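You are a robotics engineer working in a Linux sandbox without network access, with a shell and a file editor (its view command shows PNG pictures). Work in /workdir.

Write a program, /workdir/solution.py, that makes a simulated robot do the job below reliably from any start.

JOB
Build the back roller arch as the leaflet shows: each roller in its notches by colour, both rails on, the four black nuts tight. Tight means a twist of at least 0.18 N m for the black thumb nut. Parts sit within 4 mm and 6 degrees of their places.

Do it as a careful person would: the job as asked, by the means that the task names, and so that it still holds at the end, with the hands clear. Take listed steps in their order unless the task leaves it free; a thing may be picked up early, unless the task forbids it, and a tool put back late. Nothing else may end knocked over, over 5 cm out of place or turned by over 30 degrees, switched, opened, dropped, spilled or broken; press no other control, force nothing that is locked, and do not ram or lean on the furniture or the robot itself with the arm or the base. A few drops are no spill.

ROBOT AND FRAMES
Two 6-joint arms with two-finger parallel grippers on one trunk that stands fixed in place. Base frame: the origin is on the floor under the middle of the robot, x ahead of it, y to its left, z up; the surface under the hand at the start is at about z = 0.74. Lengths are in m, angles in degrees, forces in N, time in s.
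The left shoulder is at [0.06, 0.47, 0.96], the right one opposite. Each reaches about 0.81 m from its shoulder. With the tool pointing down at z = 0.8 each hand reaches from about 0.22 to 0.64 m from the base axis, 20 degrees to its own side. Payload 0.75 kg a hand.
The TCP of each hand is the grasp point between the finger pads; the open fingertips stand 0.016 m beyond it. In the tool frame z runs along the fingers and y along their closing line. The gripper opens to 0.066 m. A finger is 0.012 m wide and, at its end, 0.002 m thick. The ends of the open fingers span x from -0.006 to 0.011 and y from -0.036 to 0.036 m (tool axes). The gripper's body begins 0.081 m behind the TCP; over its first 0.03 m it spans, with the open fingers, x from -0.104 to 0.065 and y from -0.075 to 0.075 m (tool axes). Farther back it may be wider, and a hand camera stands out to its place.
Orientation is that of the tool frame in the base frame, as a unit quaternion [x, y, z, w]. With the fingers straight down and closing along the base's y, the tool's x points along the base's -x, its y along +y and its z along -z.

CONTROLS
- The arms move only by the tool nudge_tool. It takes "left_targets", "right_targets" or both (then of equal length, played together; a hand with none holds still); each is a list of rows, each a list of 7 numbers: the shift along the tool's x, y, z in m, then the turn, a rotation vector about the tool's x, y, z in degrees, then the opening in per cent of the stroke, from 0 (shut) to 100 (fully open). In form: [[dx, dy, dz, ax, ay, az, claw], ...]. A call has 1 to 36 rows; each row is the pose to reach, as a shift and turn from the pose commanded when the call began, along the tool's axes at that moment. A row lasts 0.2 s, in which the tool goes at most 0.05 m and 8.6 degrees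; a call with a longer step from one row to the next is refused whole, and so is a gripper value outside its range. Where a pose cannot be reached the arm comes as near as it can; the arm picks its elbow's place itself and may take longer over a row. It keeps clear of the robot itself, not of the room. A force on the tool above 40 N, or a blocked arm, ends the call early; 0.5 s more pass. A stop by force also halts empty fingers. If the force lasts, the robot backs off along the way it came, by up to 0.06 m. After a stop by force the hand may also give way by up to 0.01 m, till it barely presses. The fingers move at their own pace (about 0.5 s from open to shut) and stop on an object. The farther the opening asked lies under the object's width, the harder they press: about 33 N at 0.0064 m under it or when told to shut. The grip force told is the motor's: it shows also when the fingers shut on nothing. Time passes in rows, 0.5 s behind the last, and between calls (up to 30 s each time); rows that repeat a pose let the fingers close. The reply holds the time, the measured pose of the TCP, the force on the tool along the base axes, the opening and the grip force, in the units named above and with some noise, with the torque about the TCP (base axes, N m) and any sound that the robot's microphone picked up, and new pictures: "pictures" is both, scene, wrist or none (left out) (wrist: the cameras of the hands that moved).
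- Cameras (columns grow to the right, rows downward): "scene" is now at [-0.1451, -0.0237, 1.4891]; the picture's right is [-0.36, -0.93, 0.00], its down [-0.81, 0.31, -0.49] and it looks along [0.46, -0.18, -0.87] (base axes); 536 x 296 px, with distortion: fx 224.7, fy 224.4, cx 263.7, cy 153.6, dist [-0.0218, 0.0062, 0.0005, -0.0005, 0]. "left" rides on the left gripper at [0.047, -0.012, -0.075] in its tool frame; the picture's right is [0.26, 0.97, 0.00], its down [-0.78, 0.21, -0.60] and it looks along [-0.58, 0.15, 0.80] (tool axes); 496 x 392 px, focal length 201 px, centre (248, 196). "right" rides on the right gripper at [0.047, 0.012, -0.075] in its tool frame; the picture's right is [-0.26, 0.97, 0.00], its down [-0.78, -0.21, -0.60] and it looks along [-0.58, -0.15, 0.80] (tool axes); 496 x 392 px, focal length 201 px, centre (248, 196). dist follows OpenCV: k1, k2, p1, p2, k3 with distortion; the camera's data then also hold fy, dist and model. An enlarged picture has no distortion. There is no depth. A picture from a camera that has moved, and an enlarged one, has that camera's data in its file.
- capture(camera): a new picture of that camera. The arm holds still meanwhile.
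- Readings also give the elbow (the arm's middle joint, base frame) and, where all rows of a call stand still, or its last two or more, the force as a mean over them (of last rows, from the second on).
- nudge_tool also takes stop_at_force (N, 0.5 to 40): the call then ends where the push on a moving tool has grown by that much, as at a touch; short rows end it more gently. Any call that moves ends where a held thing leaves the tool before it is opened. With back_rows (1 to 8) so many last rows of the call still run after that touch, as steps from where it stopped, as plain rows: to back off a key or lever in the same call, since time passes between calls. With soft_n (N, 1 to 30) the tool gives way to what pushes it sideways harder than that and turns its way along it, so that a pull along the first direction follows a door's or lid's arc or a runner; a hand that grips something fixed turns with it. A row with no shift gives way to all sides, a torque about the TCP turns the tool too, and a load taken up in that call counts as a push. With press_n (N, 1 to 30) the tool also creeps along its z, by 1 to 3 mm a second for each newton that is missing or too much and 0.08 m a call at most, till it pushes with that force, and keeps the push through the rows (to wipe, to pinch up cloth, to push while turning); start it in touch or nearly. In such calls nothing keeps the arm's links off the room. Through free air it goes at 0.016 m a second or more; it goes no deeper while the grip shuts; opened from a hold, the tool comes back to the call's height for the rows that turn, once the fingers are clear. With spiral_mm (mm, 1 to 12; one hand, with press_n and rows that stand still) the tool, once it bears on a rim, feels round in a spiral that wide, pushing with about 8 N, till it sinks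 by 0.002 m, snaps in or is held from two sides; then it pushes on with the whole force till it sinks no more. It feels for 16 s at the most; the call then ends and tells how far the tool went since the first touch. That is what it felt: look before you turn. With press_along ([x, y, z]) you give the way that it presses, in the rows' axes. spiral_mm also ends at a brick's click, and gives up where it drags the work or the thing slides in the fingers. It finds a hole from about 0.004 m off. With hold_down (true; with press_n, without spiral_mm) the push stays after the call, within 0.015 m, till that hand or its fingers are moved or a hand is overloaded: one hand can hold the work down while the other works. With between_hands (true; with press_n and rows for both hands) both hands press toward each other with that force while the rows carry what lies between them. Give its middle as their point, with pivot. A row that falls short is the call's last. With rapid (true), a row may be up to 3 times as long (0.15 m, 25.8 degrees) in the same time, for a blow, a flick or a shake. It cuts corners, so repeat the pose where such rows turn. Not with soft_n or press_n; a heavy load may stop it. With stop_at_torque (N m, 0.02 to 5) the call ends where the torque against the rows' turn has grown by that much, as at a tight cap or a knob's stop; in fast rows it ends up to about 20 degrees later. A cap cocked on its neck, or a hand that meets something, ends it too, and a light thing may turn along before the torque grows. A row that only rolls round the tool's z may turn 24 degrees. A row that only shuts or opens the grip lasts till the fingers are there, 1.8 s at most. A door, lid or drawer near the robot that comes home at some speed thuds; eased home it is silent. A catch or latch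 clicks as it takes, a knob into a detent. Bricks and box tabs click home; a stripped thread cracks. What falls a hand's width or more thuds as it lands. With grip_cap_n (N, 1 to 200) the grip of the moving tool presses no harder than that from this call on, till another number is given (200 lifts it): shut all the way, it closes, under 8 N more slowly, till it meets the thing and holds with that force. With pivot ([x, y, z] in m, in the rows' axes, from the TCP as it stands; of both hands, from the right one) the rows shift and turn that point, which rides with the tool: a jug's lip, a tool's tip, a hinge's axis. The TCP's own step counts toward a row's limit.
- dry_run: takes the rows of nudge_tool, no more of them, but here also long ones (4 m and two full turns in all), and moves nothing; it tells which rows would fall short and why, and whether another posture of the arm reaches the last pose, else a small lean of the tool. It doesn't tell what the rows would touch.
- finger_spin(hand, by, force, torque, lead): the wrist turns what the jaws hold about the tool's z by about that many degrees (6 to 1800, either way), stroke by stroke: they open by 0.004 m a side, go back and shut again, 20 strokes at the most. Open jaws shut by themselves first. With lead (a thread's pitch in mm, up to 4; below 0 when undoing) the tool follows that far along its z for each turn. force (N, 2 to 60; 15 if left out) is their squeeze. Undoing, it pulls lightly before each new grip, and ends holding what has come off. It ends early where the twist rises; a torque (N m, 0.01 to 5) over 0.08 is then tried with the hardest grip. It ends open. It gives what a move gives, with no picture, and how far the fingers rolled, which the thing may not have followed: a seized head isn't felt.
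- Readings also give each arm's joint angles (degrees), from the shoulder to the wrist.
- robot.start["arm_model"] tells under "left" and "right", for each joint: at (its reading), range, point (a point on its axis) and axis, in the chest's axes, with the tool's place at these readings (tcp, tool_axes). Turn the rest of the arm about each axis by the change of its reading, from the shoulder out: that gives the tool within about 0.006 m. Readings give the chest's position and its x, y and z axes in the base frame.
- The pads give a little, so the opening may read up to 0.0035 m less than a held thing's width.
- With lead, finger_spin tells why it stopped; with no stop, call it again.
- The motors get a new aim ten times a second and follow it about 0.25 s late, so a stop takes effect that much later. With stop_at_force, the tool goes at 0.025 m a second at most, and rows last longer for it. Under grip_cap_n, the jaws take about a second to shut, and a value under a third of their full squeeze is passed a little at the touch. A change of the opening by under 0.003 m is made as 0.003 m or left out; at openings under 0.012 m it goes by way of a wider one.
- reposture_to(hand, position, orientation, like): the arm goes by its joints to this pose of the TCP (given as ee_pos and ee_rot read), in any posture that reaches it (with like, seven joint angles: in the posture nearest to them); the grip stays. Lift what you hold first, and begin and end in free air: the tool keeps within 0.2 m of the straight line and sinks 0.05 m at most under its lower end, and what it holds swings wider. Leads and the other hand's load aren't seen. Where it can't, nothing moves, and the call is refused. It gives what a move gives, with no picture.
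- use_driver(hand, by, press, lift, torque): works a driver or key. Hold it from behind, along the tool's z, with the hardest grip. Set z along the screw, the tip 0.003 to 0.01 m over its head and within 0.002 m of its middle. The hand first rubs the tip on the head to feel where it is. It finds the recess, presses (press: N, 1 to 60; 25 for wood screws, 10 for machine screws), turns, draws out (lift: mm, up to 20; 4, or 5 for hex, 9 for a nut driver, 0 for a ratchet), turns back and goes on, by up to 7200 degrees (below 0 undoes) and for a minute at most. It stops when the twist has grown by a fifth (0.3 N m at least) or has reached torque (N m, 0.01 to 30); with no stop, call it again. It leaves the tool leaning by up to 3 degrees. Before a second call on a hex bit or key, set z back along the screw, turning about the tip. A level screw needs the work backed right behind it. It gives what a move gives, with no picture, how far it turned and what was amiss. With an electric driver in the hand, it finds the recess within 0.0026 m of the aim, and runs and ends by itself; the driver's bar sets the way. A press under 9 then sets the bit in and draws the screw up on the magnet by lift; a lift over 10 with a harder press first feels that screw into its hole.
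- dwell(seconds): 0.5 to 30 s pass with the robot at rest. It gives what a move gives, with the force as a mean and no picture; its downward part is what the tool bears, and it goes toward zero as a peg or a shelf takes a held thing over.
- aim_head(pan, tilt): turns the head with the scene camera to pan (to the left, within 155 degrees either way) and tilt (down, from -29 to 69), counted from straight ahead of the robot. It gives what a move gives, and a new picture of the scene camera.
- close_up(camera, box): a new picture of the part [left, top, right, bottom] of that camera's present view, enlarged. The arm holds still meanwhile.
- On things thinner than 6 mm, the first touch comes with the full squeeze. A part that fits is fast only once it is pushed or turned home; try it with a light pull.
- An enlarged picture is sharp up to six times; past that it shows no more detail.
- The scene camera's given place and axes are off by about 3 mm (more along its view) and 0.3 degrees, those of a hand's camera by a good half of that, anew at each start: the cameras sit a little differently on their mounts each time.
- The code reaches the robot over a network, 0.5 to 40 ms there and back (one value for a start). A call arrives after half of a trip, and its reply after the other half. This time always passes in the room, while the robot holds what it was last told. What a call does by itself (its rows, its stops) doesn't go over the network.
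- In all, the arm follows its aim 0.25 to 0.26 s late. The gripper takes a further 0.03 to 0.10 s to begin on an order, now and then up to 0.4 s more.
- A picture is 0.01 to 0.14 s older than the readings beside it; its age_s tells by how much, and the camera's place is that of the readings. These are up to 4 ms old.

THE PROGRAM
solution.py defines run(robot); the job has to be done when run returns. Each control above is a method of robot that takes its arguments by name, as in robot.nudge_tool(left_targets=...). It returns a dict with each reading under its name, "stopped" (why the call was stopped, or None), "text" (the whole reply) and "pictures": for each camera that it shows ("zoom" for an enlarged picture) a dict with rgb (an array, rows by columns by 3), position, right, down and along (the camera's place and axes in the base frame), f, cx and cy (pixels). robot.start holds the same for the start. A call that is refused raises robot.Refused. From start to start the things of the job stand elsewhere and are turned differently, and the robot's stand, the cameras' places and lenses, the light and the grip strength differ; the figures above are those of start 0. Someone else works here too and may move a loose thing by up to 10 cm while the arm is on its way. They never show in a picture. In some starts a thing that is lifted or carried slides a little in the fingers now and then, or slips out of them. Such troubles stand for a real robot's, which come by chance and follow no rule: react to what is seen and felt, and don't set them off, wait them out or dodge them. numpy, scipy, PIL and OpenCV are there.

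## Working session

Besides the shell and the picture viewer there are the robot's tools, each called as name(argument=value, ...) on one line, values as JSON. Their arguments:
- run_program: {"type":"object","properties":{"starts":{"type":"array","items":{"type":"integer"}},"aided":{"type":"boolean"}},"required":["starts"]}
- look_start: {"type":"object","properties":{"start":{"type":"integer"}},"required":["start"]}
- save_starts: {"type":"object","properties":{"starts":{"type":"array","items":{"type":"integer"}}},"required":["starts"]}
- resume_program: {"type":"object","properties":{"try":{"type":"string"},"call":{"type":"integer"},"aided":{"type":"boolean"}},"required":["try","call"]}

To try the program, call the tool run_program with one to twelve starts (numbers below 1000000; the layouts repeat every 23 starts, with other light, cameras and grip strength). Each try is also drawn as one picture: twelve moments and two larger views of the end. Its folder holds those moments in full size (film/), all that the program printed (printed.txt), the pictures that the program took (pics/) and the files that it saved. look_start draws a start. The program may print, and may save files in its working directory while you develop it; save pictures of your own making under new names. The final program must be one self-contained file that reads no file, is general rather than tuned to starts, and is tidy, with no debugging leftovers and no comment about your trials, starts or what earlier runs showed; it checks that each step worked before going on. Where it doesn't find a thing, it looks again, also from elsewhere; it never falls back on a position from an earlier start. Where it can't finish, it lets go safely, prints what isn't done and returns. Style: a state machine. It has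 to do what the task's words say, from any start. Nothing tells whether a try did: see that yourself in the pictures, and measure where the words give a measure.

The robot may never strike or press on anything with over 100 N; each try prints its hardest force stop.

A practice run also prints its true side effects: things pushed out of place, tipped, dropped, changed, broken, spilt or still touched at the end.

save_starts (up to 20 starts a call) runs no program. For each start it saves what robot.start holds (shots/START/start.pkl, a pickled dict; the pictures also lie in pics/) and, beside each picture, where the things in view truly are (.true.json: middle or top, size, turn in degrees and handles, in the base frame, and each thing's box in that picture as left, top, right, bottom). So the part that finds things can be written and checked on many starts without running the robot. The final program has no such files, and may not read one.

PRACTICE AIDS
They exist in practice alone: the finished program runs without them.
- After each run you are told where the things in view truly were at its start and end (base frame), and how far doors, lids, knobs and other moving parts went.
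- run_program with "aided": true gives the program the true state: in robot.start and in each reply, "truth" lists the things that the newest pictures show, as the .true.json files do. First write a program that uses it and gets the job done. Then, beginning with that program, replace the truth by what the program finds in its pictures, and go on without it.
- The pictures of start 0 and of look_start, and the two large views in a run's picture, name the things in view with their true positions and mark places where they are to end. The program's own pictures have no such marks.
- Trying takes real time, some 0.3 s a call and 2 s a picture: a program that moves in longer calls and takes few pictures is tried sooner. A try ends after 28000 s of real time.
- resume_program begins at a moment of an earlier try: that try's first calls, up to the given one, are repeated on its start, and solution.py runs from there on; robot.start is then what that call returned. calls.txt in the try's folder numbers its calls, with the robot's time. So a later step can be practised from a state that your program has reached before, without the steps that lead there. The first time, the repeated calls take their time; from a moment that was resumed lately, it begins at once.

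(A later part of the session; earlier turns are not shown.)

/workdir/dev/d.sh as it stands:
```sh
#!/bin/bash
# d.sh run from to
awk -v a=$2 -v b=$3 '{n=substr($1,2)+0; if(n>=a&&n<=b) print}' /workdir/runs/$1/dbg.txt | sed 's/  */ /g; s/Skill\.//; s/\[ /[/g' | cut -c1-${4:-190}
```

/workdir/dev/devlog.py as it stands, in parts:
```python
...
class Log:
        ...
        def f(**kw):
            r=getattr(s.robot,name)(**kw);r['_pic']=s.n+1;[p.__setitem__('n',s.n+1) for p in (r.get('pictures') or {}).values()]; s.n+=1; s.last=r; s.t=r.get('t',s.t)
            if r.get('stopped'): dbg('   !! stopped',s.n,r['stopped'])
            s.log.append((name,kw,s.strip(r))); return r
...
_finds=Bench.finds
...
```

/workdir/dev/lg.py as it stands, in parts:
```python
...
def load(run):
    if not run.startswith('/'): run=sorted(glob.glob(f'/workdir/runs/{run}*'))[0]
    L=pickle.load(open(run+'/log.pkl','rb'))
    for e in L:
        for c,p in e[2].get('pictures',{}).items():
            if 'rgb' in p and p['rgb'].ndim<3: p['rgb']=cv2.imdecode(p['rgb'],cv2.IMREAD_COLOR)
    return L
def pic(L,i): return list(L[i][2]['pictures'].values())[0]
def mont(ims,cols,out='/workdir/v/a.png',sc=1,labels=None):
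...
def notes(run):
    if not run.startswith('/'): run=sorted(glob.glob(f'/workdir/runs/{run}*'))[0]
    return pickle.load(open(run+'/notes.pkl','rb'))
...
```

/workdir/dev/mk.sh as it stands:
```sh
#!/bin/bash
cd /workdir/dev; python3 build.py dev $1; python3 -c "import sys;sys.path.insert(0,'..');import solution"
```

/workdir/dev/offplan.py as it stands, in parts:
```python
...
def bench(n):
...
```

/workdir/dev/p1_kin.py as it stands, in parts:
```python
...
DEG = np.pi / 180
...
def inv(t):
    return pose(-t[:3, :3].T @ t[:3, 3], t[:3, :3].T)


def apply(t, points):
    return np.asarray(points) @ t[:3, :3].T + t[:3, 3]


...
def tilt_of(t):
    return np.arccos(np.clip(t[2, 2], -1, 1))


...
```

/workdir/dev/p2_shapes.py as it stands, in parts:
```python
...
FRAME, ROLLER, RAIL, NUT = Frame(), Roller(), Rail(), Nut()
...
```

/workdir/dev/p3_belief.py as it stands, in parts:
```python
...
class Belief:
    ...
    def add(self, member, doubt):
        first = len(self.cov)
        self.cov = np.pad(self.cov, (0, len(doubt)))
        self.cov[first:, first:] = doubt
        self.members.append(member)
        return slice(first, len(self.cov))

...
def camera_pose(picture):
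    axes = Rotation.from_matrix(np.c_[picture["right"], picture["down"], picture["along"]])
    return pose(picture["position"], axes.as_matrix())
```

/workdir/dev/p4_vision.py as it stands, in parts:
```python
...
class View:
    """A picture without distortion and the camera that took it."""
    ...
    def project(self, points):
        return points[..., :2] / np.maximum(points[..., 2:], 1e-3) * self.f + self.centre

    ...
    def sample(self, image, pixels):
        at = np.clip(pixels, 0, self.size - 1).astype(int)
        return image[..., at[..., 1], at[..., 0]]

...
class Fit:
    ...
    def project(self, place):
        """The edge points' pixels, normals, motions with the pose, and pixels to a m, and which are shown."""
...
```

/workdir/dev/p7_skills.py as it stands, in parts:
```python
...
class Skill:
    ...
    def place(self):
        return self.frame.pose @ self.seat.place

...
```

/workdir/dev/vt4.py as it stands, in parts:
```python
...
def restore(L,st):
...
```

```bash
cd /workdir/dev; (OMP_NUM_THREADS=1 python3 vt5.py 024,022 > /tmp/a.txt 2>&1 &  OMP_NUM_THREADS=1 python3 vt5.py 026,031 > /tmp/b.txt 2>&1; wait); cat /tmp/a.txt /tmp/b.txt | grep -v "s \[\] | old missing \[\]" | tail; cat /tmp/a.txt /tmp/b.txt | wc -l
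cat > x_t6.py <<'EOF'
def tweak(job):
    for p in job.bench.parts: p.searched=[];p.hints=[]
EOF
python3 res.py 040_start213780 471 x_t6.py
```

```text
Traceback (most recent call last):
  File "/workdir/dev/vt5.py", line 23, in <module>
    old=S.thaw(Replay(L),[n for n in notes(run) if n[0]=='job'][0][2]).bench
                         ~~~~~~~~~~~~~~~~~~~~~~~~~~~~~~~~~~~~~~^^^
IndexError: list index out of range
026_start51 12.0s ['black roller 5 [396. -36.]'] | old missing []
031_start76 12.6s ['nut missing'] | old missing ['nut']
25
job states [8, 24, 40, 54, 79, 111, 132, 153, 174, 201, 214, 229, 278, 335, 471, 486, 499, 514, 529, 544, 566, 587, 722, 887, 1051] -> resume at call 471
```

resume_program(try="040_start213780", call=471)

```text
start 213780: the program ran to its end; ended at 2488 s after 584 calls; force stops 0; side effects: none; picture: runs/041_start213780/film.png
truly, at the start (base frame, m): roller frame middle [0.585, 0.036, 0.771], turned 82.0 degrees; beige roller middle [0.396, 0.066, 0.768], turned -98.0 degrees; teal roller middle [0.373, -0.1, 0.768], turned -98.0 degrees; black roller middle [0.411, 0.177, 0.768], turned -98.0 degrees; black roller middle [0.381, -0.045, 0.768], turned -98.0 degrees; teal roller middle [0.403, 0.121, 0.768], turned -98.0 degrees; beige roller middle [0.388, 0.01, 0.768], turned -98.0 degrees; curved keeper rail middle [0.505, 0.25, 0.765], turned 0.0 degrees; curved keeper rail middle [0.516, -0.189, 0.765], turned -2.0 degrees; black thumb nut middle [0.436, 0.313, 0.747], turned -108.0 degrees; black thumb nut middle [0.518, 0.306, 0.747], turned -49.0 degrees; black thumb nut middle [0.45, -0.267, 0.747], turned -18.0 degrees; black thumb nut middle [0.514, -0.275, 0.747], turned 156.0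 degrees; ribbed roller rest middle [0.392, 0.038, 0.745], turned -98.0 degrees; blue plug middle [0.335, -0.368, 0.747], turned -90.0 degrees; yellow plug middle [0.37, -0.368, 0.747], turned -90.0 degrees
truly, at the end (base frame, m): roller frame middle [0.476, 0.046, 0.771], turned 85.0 degrees; beige roller middle [0.487, 0.165, 0.767], turned -96.0 degrees; teal roller middle [0.469, -0.026, 0.785], turned -95.0 degrees; black roller middle [0.477, 0.07, 0.793], turned -95.0 degrees; black roller middle [0.473, 0.022, 0.793], turned -95.0 degrees; teal roller middle [0.481, 0.118, 0.784], turned -95.0 degrees; beige roller middle [0.464, -0.074, 0.767], turned -95.0 degrees; curved keeper rail middle [0.531, 0.041, 0.785], turned -95.0 degrees; curved keeper rail middle [0.419, 0.051, 0.785], turned 85.0 degrees; black thumb nut middle [0.435, 0.215, 0.776], turned -77.0 degrees; black thumb nut middle [0.547, 0.205, 0.776], turned -132.0 degrees; black thumb nut middle [0.404, -0.113, 0.776], turned 37.0 degrees; black thumb nut middle [0.516, -0.124, 0.776], turned -173.0 degrees; blue plug middle [0.335, -0.368, 0.747], turned -90.0 degrees; yellow plug middle [0.37, -0.368, 0.747], turned -90.0 degrees; green plug middle [0.405, -0.368, 0.747], turned -90.0 degrees
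[5] Trouble: the nut is not where it was
[18] Trouble: the nut is not where it was
[32] Trouble: the nut is not where it was
[47] Trouble: the nut is not where it was
[60] Trouble: the nut is not where it was
[73] Trouble: the nut is not where it was
[86] Trouble: the nut is not where it was
[100] Trouble: the nut is not where it was
[114] Trouble: the nut is not where it was
[584] The arch is built.
[584] t 2486.7 cpu 278
```

```bash
cd /workdir/dev; ./d.sh 041_start213780 0 135 150 | grep -v "look_from_head"
```

```text
[0 t0] plan far left nut left cost 1.43 grip 0 lean 1 1 120
[3 t942] sight nut [0.85 0.7 ]
[5 t944] PRINT Trouble: the nut is not where it was
[8 t952] finds 8 nut [(0.91, [443, 273, 743], 3), (0.91, [442, 271, 745], 8), (0.89, [430, 267, 760], 5), (0.86, [444, 273, 751], 36)]
[9 t952] finds 9 nut [(0.83, [479, -132, 755], 82), (0.79, [536, -138, 749], 83), (0.72, [446, -130, 756], 80), (0.66, [508, -153, 758], 97)]
[10 t952] finds 10 nut [(0.78, [479, -132, 755], 82), (0.73, [505, -133, 764], 83), (0.67, [493, -130, 778], 83), (0.66, [505, -152, 765], 97)]
[13 t961] finds 13 nut [(0.53, [457, 225, 771], 119), (0.5, [425, 242, 797], 119)]
[16 t965] Bench.inspect nut [443.16 273.34 742.54] True [431. 246. 792. -17. -160. -78.] tilt 128
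[16 t965] plan nut left cost 12.53 grip 30 lean 53 76 
[18 t998] PRINT Trouble: the nut is not where it was
[21 t1005] finds 21 nut [(0.91, [440, 271, 745], 6), (0.89, [431, 266, 757], 5), (0.84, [447, 273, 747], 43), (0.84, [444, 273, 749], 34)]
[22 t1005] finds 22 nut [(0.9, [506, -50, 752], 73), (0.86, [510, -136, 754], 83), (0.78, [472, -133, 760], 83), (0.75, [537, -139, 748], 84)]
[23 t1005] finds 23 nut [(0.87, [510, -136, 754], 82), (0.8, [471, -133, 753], 82), (0.76, [535, -139, 750], 84), (0.71, [487, -150, 784], 98)]
[27 t1016] finds 27 nut [(0.75, [517, -56, 751], 82), (0.65, [502, -156, 760], 86), (0.61, [481, -155, 768], 86), (0.61, [487, -136, 759], 90)]
[30 t1020] Bench.inspect nut [506.39 -49.92 752.22] True [512. -52. 753. 22. -113. -117.] tilt 88
[30 t1020] plan nut right cost 23.13 grip 30 lean 32 76 
[32 t1050] PRINT Trouble: the nut is not where it was
[35 t1059] finds 35 nut [(0.92, [444, 269, 743], 5), (0.91, [442, 268, 745], 9), (0.91, [434, 265, 754], 6), (0.85, [417, 256, 776], 9)]
[36 t1059] finds 36 nut [(0.8, [441, -132, 763], 80), (0.75, [537, -141, 751], 83), (0.68, [497, -155, 762], 97), (0.66, [512, -157, 755], 97)]
[37 t1059] finds 37 nut [(0.85, [481, -136, 752], 82), (0.85, [512, -138, 756], 83), (0.7, [432, -131, 765], 80), (0.66, [499, -154, 771], 97)]
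[40 t1068] finds 40 nut [(0.57, [457, 219, 766], 119)]
[43 t1072] Bench.inspect nut [443.5 269.2 742.93] True [458. 221. 765. -41. -148. -74.] tilt 128
[43 t1072] plan nut left cost 15.89 grip 17 lean 34 94 
[45 t1105] sight nut [0.8 0.69]
[47 t1108] PRINT Trouble: the nut is not where it was
[50 t1117] finds 50 nut [(0.9, [444, 268, 743], 6), (0.89, [445, 267, 743], 12), (0.87, [429, 260, 762], 11), (0.82, [445, 270, 749], 38)]
[51 t1117] finds 51 nut [(0.78, [441, -133, 760], 80), (0.69, [506, -41, 750], 78), (0.66, [453, -151, 770], 98), (0.65, [498, -157, 754], 98)]
[52 t1117] finds 52 nut [(0.87, [479, -136, 752], 82), (0.83, [500, -138, 755], 82), (0.76, [463, -134, 757], 82), (0.67, [492, -134, 778], 83)]
[55 t1126] finds 55 nut [(0.68, [423, -158, 795], 117), (0.67, [470, -154, 782], 115), (0.63, [491, -168, 764], 63), (0.6, [475, -149, 770], 114)]
[58 t1130] Bench.inspect nut [479.09 -136.37 751.56] True [489. -165. 763. 3. 101. 145.] tilt 70
[58 t1130] plan nut right cost 7.18 grip 28 lean 14 56 
[60 t1165] PRINT Trouble: the nut is not where it was
[63 t1173] finds 63 nut [(0.93, [445, 268, 741], 5), (0.92, [445, 267, 743], 11), (0.91, [431, 262, 759], 8), (0.86, [416, 255, 778], 10)]
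[64 t1173] finds 64 nut [(0.79, [442, -134, 758], 79), (0.69, [484, -155, 762], 98), (0.64, [471, -155, 759], 98), (0.62, [412, -149, 787], 105)]
[65 t1173] finds 65 nut [(0.89, [504, -139, 752], 83), (0.83, [475, -136, 755], 82), (0.7, [457, -153, 764], 97), (0.69, [490, -137, 760], 83)]
[68 t1183] finds 68 nut [(0.55, [465, 217, 764], 120)]
[71 t1186] Bench.inspect nut [445.5 268.44 741.04] True [466. 218. 763. 12. 162. 78.] tilt 129
[71 t1186] plan nut left cost 16.08 grip 16 lean 26 104 
[73 t1218] PRINT Trouble: the nut is not where it was
[76 t1227] finds 76 nut [(0.92, [444, 268, 742], 4), (0.92, [445, 267, 743], 8), (0.91, [436, 264, 753], 6), (0.89, [427, 259, 765], 8)]
[77 t1227] finds 77 nut [(0.78, [508, -42, 749], 78), (0.77, [536, -142, 747], 83), (0.66, [503, -157, 761], 97), (0.66, [467, -155, 753], 97)]
[78 t1227] finds 78 nut [(0.86, [476, -137, 753], 82), (0.85, [509, -139, 758], 83), (0.85, [490, -138, 751], 82), (0.66, [487, -134, 783], 83)]
[81 t1237] finds 81 nut [(0.7, [428, -157, 793], 117), (0.64, [468, -153, 778], 115), (0.61, [486, -168, 763], 63), (0.6, [430, -169, 773], 63)]
[84 t1241] Bench.inspect nut [489.85 -137.93 751.1 ] True [485. -165. 764. 0. 99. 143.] tilt 70
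[84 t1241] plan nut right cost 7.18 grip 29 lean 5 66 
[86 t1274] PRINT Trouble: the nut is not where it was
[89 t1282] finds 89 nut [(0.91, [444, 267, 743], 5), (0.89, [431, 262, 759], 5), (0.85, [415, 255, 779], 11), (0.84, [449, 270, 745], 36)]
[90 t1282] finds 90 nut [(0.74, [506, -42, 752], 78), (0.74, [443, -135, 758], 80), (0.65, [504, -58, 749], 86), (0.63, [475, -156, 755], 98)]
[91 t1282] finds 91 nut [(0.9, [510, -139, 755], 83), (0.87, [469, -137, 750], 82), (0.85, [490, -138, 752], 82), (0.73, [442, -134, 761], 80)]
[94 t1291] finds 94 nut [(0.69, [423, -162, 799], 118), (0.66, [428, -159, 793], 118), (0.62, [471, -166, 759], 62), (0.6, [481, -151, 769], 115)]
[97 t1295] Bench.inspect nut [469.34 -136.97 749.9 ] True [480. -149. 771. 113. 3. -7.] tilt 113
[97 t1295] plan nut right cost 9.00 grip 20 lean 49 64 
[100 t1329] PRINT Trouble: the nut is not where it was
[104 t1339] finds 104 nut [(0.91, [439, 263, 750], 9), (0.9, [445, 265, 744], 13), (0.9, [443, 267, 744], 4), (0.86, [420, 257, 773], 8)]
[105 t1339] finds 105 nut [(0.85, [502, -140, 753], 83), (0.8, [533, -142, 752], 84), (0.66, [512, -160, 753], 97), (0.65, [469, -156, 755], 97)]
[106 t1339] finds 106 nut [(0.88, [512, -140, 756], 83), (0.87, [478, -138, 752], 82), (0.86, [495, -139, 752], 83), (0.67, [494, -155, 777], 97)]
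[109 t1348] finds 109 nut [(0.61, [528, 181, 744], 48)]
[112 t1352] Bench.inspect nut [444.98 265.37 743.54] True [528. 186. 740. 43. -6. 6.] tilt 44
[112 t1352] plan nut left cost 6.75 grip 8 lean 4 41 
[114 t1363] PRINT Trouble: the nut is not where it was
[117 t1371] finds 117 nut [(0.91, [445, 267, 742], 4), (0.91, [445, 266, 743], 8), (0.89, [434, 261, 756], 8), (0.83, [449, 268, 748], 44)]
[118 t1371] finds 118 nut [(0.89, [511, -140, 757], 83), (0.79, [537, -144, 747], 83), (0.71, [444, -135, 760], 79), (0.66, [513, -160, 755], 97)]
[119 t1371] finds 119 nut [(0.86, [509, -140, 759], 83), (0.83, [477, -138, 753], 82), (0.79, [441, -136, 757], 80), (0.69, [467, -136, 763], 82)]
[122 t1380] finds 122 nut [(0.84, [444, 269, 743], 6), (0.83, [444, 269, 743], 6), (0.78, [440, 270, 747], 8), (0.77, [440, 270, 747], 8)]
[125 t1383] Bench.inspect nut [412.5 251.4 798.14] True [447. 268. 740. 0. 0. 25.] tilt 0
[125 t1383] plan far right nut right cost 1.60 grip 0 lean 0 1 120
[128 t1395] sight nut [0.97 0.7 ]
[130 t1398] sight nut [nan 0.72]
[135 t1406] pick nut right 24.50 [516.17 -284.77 739.68]
```

```bash
cd /workdir/dev; python3 lg.py 041_start213780 "[12,13,16,40,109,122]" 3 1
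```

```text
(no output)
```

View /workdir/v/a.png

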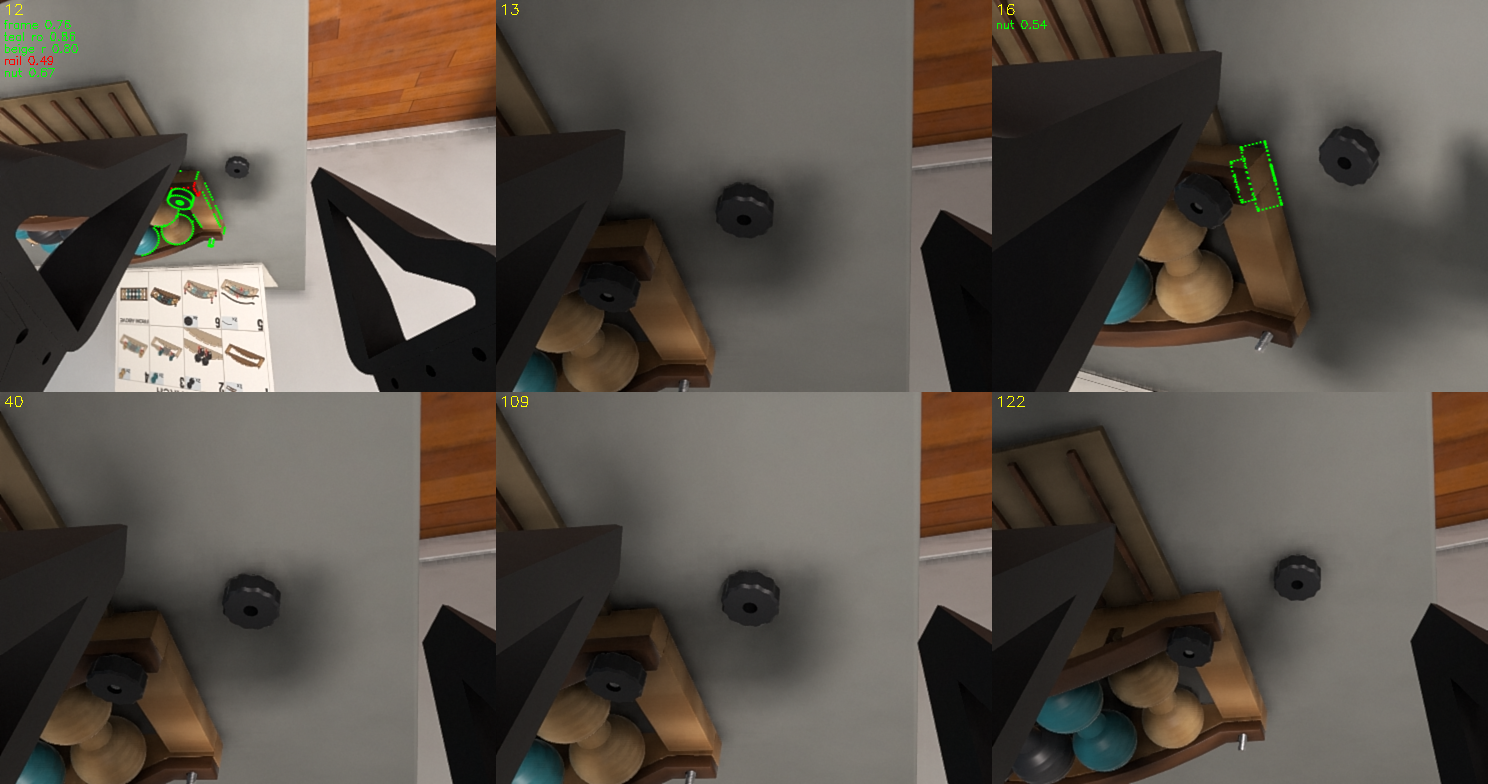

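```bash
cd /workdir/dev; cat vt4.py; cat vt3.py | head -40
```

```text
import sys,pickle,time
sys.path.insert(0,'/workdir')
import solution as S
from solution import *
from lg import load,notes,pic,mont
S.dbg=S.say=lambda *a:None
class Lg: n=0;t=0;notes=[]
S.LOG=Lg
class R: Refused=Exception
def restore(L,st):
    r=R();r.start=L[0][2];b=Bench(r)
    for k,(m,q,g,bm,cm) in st['arms'].items():
        a=b.arms[k];a.mean,a.q,a.gap,a.base.mean,a.camera.mean=m.copy(),q,g,bm,cm
    b.head.mean=st['head'];b.scene_camera.mean=st['sc']
    for p,(f,T,s) in zip(b.parts,st['parts']):
        p.found=f;p.parent=b.frame if s else None;p.mean=inv(b.frame.pose)@T if s else T;p.home=T
    b.belief.cov=st['cov'].copy()
    v=View(pic(L,st['n']),b.scene_camera) if st['cam']=='scene' else View(pic(L,st['n']),b.arms[st['cam']].camera,Hand(b.arms[st['cam']].gap))
    return b,v,b.parts[st['part']]
def crop(L,n,view,fit,half=60,sc=3):
    im=np.clip((pic(L,n)['rgb']/255.)**.6*330,0,255).astype(np.uint8)
    px,_,_,_,sh=fit.project(fit.pose);c=px[sh].mean(0).astype(int)
    im=np.pad(im,((half,half),(half,half),(0,0)))[c[1]:c[1]+2*half,c[0]:c[0]+2*half]
    im=cv2.resize(im,None,fx=sc,fy=sc,interpolation=cv2.INTER_CUBIC)
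    for u in (px[sh]-c+half)*sc-.5: cv2.circle(im,(int(u[0]*16),int(u[1]*16)),12,(255,0,0),-1,cv2.LINE_AA,4)
    return im
import vt2
from vt2 import *
from lg import mont
ims=[];h=S.hunt;want=globals()[sys.argv[2]]
def hh(view,shape,fits,count,tumbled):
    r=h(view,shape,fits,count,tumbled)
    if shape is want:
        im=np.dstack([fits*255]*3).astype(np.uint8).copy()
        for k,p in enumerate(r):
            u=view.project(apply(inv(view.camera.pose)@p,shape.spots))
            for x in u: cv2.circle(im,(int(x[0]),int(x[1])),0,(255,0,0),-1)
            cv2.putText(im,str(k),(int(u[0,0])+6,int(u[0,1])),0,.4,(0,255,0),1)
        ims.append(im)
    return r
S.hunt=hh
sys.stdout.write(one(sys.argv[1])+'\n');mont(ims[:3],3,sys.argv[3])
```

```bash
cd /workdir/dev; cat > vt6.py <<'EOF'
from vt4 import *
import sys
run=sys.argv[1];L=load(run);N=notes(run);ims=[];h=S.hunt
def hh(view,shape,fits,count,tumbled):
    r=h(view,shape,fits,count,tumbled)
    im=np.dstack([fits*255]*3).astype(np.uint8).copy()
    for k,p in enumerate(r):
        u=view.project(apply(inv(view.camera.pose)@p,shape.spots))
        for x in u: cv2.circle(im,(int(x[0]),int(x[1])),0,(255,0,0),-1)
        cv2.putText(im,str(k),(int(u[0,0])+6,int(u[0,1])),0,.4,(0,255,0),1)
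    ims.append(im);return r
S.hunt=hh
for n in N:
    if n[0]=='state' and n[1] in eval(sys.argv[2]):
        b,v,p=restore(L,n[2]);f=S._finds(b,v,p,14,True)
        sys.stdout.write(f"{n[1]} {[(round(float(x.quality),2),(x.place[:3,3]*1000).round().tolist(),round(tilt_of(x.place)/DEG)) for x in f[:4]]}\n")
mont(ims,3)
EOF
OMP_NUM_THREADS=1 python3 vt6.py 041_start213780 "[13,55,122]"
```

```text
Traceback (most recent call last):
  File "/workdir/dev/vt6.py", line 15, in <module>
    b,v,p=restore(L,n[2]);f=S._finds(b,v,p,14,True)
          ~~~~~~~^^^^^^^^
  File "/workdir/dev/vt4.py", line 11, in restore
    r=R();r.start=L[0][2];b=Bench(r)
                            ~~~~~^^^
  File "/workdir/solution.py", line 1097, in __init__
    self.arms = {side: Arm(self, side) for side in SIDES}
                       ~~~^^^^^^^^^^^^
  File "/workdir/solution.py", line 844, in __init__
    mount = inv(forward(side, self.q)) @ camera_pose(start["pictures"][side])
                                         ~~~~~~~~~~~^^^^^^^^^^^^^^^^^^^^^^^^^
  File "/workdir/solution.py", line 527, in camera_pose
    axes = Rotation.from_matrix(np.c_[picture["right"], picture["down"], picture["along"]])
                                      ~~~~~~~^^^^^^^^^
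KeyError: 'right'
```

View /workdir/v/a.png

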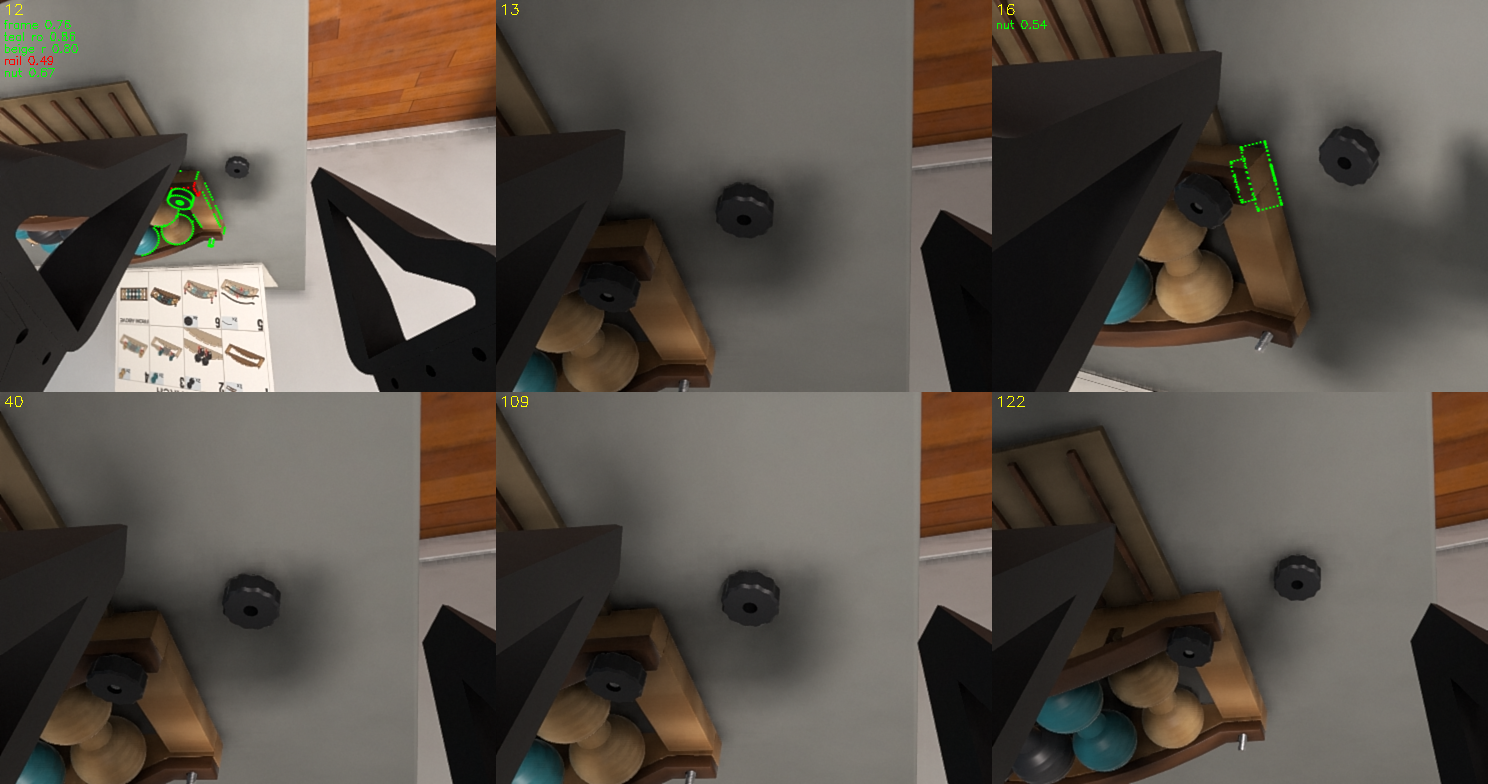

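```bash
cd /workdir/dev; sed -i "s/^run=sys.argv\[1\];L=load(run);/run=sys.argv[1];L=load(run);L[0]=load('040_start213780')[0] if run[:3]=='041' else L[0];/" vt6.py; OMP_NUM_THREADS=1 python3 vt6.py 041_start213780 "[13,55,122]"
```

```text
13 [(0.74, [444.0, 274.0, 742.0], 1)]
55 [(0.67, [486.0, -154.0, 779.0], 115), (0.63, [498.0, -151.0, 771.0], 115), (0.61, [467.0, -164.0, 759.0], 63), (0.57, [497.0, -167.0, 761.0], 63)]
122 [(0.86, [445.0, 269.0, 742.0], 6), (0.85, [444.0, 269.0, 743.0], 6), (0.79, [441.0, 270.0, 746.0], 7), (0.62, [453.0, 267.0, 753.0], 88)]
```

View /workdir/v/a.png

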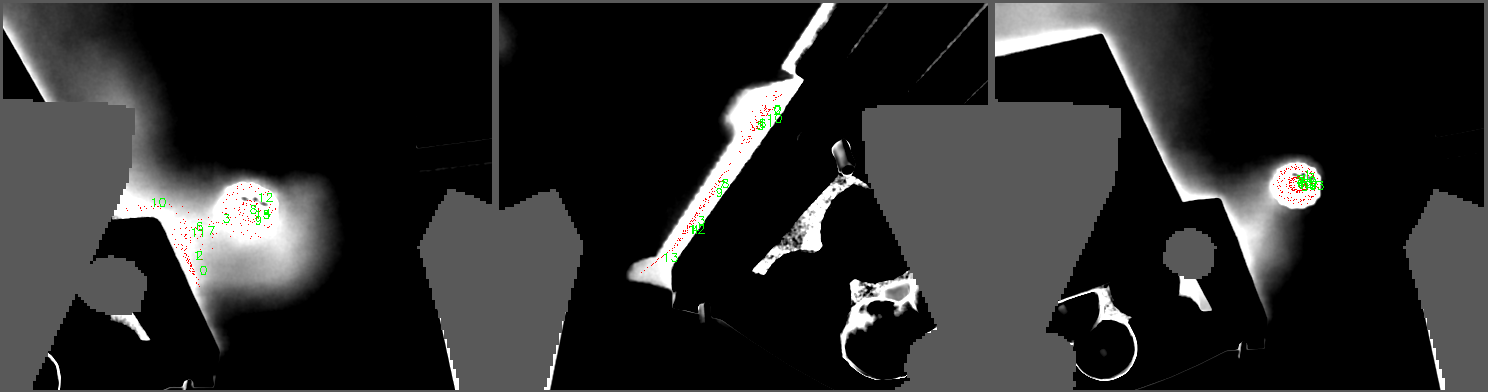

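```bash
cd /workdir/dev; cat > q27.py <<'EOF'
from vt4 import *
import glob,os
class Cam:
    def __init__(s,p): s.pose=camera_pose(p);s.mean=np.eye(4)
def light(L,n,T,shape):
    p=pic(L,n);v=View(p,Cam(p));px=v.project(apply(T,shape.spots))
    return np.median(v.sample(v.tones[...,0],px))
out=sys.stdout.write
for run in sorted(glob.glob('/workdir/runs/'+sys.argv[1])):
    L=load(run);N=notes(run);D={}
    tr={(n[1],n[2]):n[5] for n in N if n[0]=='track'}
    seen=set()
    for n in N:
        if n[0]=='fit' and n[2] in('nut','black roller') and n[3]>0.62 and tr.get((n[1],n[2]))=='loose' and (n[1],n[2],round(n[8][0,3],2)) not in seen:
            seen.add((n[1],n[2],round(n[8][0,3],2)))
            cam='scene' if L[n[1]][1].get('camera')=='scene' else 'hand'
            if len(D.get((n[2][:3],cam),[]))<10: D.setdefault((n[2][:3],cam),[]).append(light(L,n[1],n[8],NUT if n[2]=='nut' else ROLLER))
    out(os.path.basename(run)+' '+' '.join(f'{k[0]}/{k[1]} {min(v):.2f}..{max(v):.2f}' for k,v in sorted(D.items()))+'\n');sys.stdout.flush()
EOF
(OMP_NUM_THREADS=1 python3 q27.py '040*' > /tmp/a.txt 2>&1 & OMP_NUM_THREADS=1 python3 q27.py '038*' > /tmp/b.txt 2>&1; wait); cat /tmp/a.txt /tmp/b.txt
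python3 - <<'EOF'
from vt4 import *
L=load('041_start213780')
class Cam:
    def __init__(s,p): s.pose=camera_pose(p);s.mean=np.eye(4)
for n,pts in ((13,[(248,200),(280,250),(190,225),(300,210)]),(55,[(255,110),(200,205),(150,270),(230,160)])):
    p=pic(L,n);v=View(p,Cam(p));sys.stdout.write(f'{n} {[round(float(v.tones[y,x,0]),2) for x,y in pts]}\n')
EOF
```

```text
040_start113042 bla/hand -1.20..-0.71 bla/scene -1.30..-0.90 nut/hand -1.35..-0.85 nut/scene -1.01..-0.75
040_start12609 bla/hand -0.59..-0.36 bla/scene -0.88..-0.79 nut/hand -0.94..-0.60 nut/scene -1.01..-0.75
040_start195575 bla/hand -0.52..-0.38 bla/scene -0.90..-0.71 nut/hand -1.01..-0.65 nut/scene -1.07..-0.71
040_start203921 bla/hand -0.74..-0.43 bla/scene -1.04..-0.80 nut/hand -1.09..-0.68 nut/scene -1.23..-0.85
040_start213780 bla/hand -1.04..-0.16 bla/scene -1.27..-0.83 nut/hand -1.37..-0.78 nut/scene -1.12..-0.91
040_start245166 bla/hand -0.82..-0.51 bla/scene -0.88..-0.74 nut/hand -1.06..-0.65 nut/scene -1.05..-0.82
040_start279057 bla/hand -0.51..-0.14 bla/scene -0.90..-0.71 nut/hand -1.12..-0.72 nut/scene -1.00..-0.59
040_start591619 bla/hand -0.45..-0.24 bla/scene -0.87..-0.81 nut/hand -1.34..-0.71 nut/scene -1.01..-0.86
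040_start675108 bla/hand -1.03..-0.63 bla/scene -0.87..-0.73 nut/hand -1.13..-0.76 nut/scene -1.14..-0.81
040_start7290 bla/hand -0.52..-0.37 bla/scene -0.83..-0.73 nut/hand -1.08..-0.75 nut/scene -0.95..-0.66
040_start935299 bla/hand -0.47..-0.24 bla/scene -0.95..-0.83 nut/hand -1.17..-0.76 nut/scene -0.96..-0.67
040_start936018 bla/hand -0.65..-0.29 bla/scene -0.84..-0.75 nut/hand -1.04..-0.56 nut/scene -0.92..-0.62
038_start123457 bla/hand -0.63..-0.34 bla/scene -0.79..-0.76 nut/hand -0.90..-0.63 nut/scene -0.96..-0.78
038_start204801 bla/hand -1.34..-0.77 bla/scene -0.98..-0.67 nut/hand -1.30..-0.87 nut/scene -1.15..-0.99
038_start31417 bla/hand -0.62..-0.32 bla/scene -0.83..-0.74 nut/hand -1.25..-0.82 nut/scene -1.08..-0.77
038_start333334 bla/hand -0.74..-0.30 bla/scene -0.90..-0.83 nut/hand -1.04..-0.72 nut/scene -0.94..-0.68
038_start480017 bla/hand -0.95..-0.51 bla/scene -0.78..-0.68 nut/hand -1.01..-0.76 nut/scene -1.06..-0.82
038_start52361 bla/hand -0.79..-0.42 bla/scene -0.85..-0.71 nut/hand -0.92..-0.72 nut/scene -1.11..-0.74
038_start555551 bla/hand -0.91..-0.61 bla/scene -0.81..-0.76 nut/hand -1.08..-0.76 nut/scene -1.01..-0.84
038_start671234 bla/hand -0.70..-0.49 bla/scene -0.77..-0.70 nut/hand -0.95..-0.69 nut/scene -0.99..-0.68
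038_start77003 bla/hand -0.46..-0.27 bla/scene -0.86..-0.75 nut/hand -1.01..-0.70 nut/scene -0.93..-0.59
038_start808080 bla/hand -0.52..-0.15 bla/scene -0.95..-0.81 nut/hand -1.24..-0.71 nut/scene -1.05..-0.67
038_start90210 bla/hand -0.65..-0.36 bla/scene -0.99..-0.78 nut/hand -1.15..-0.93 nut/scene -1.11..-0.89
038_start999331 bla/hand -0.59..-0.25 bla/scene -0.87..-0.76 nut/hand -1.03..-0.77 nut/scene -0.95..-0.81
13 [-0.74, -0.7, -0.78, -0.47]
55 [-1.11, -1.13, -0.72, -1.09]
```

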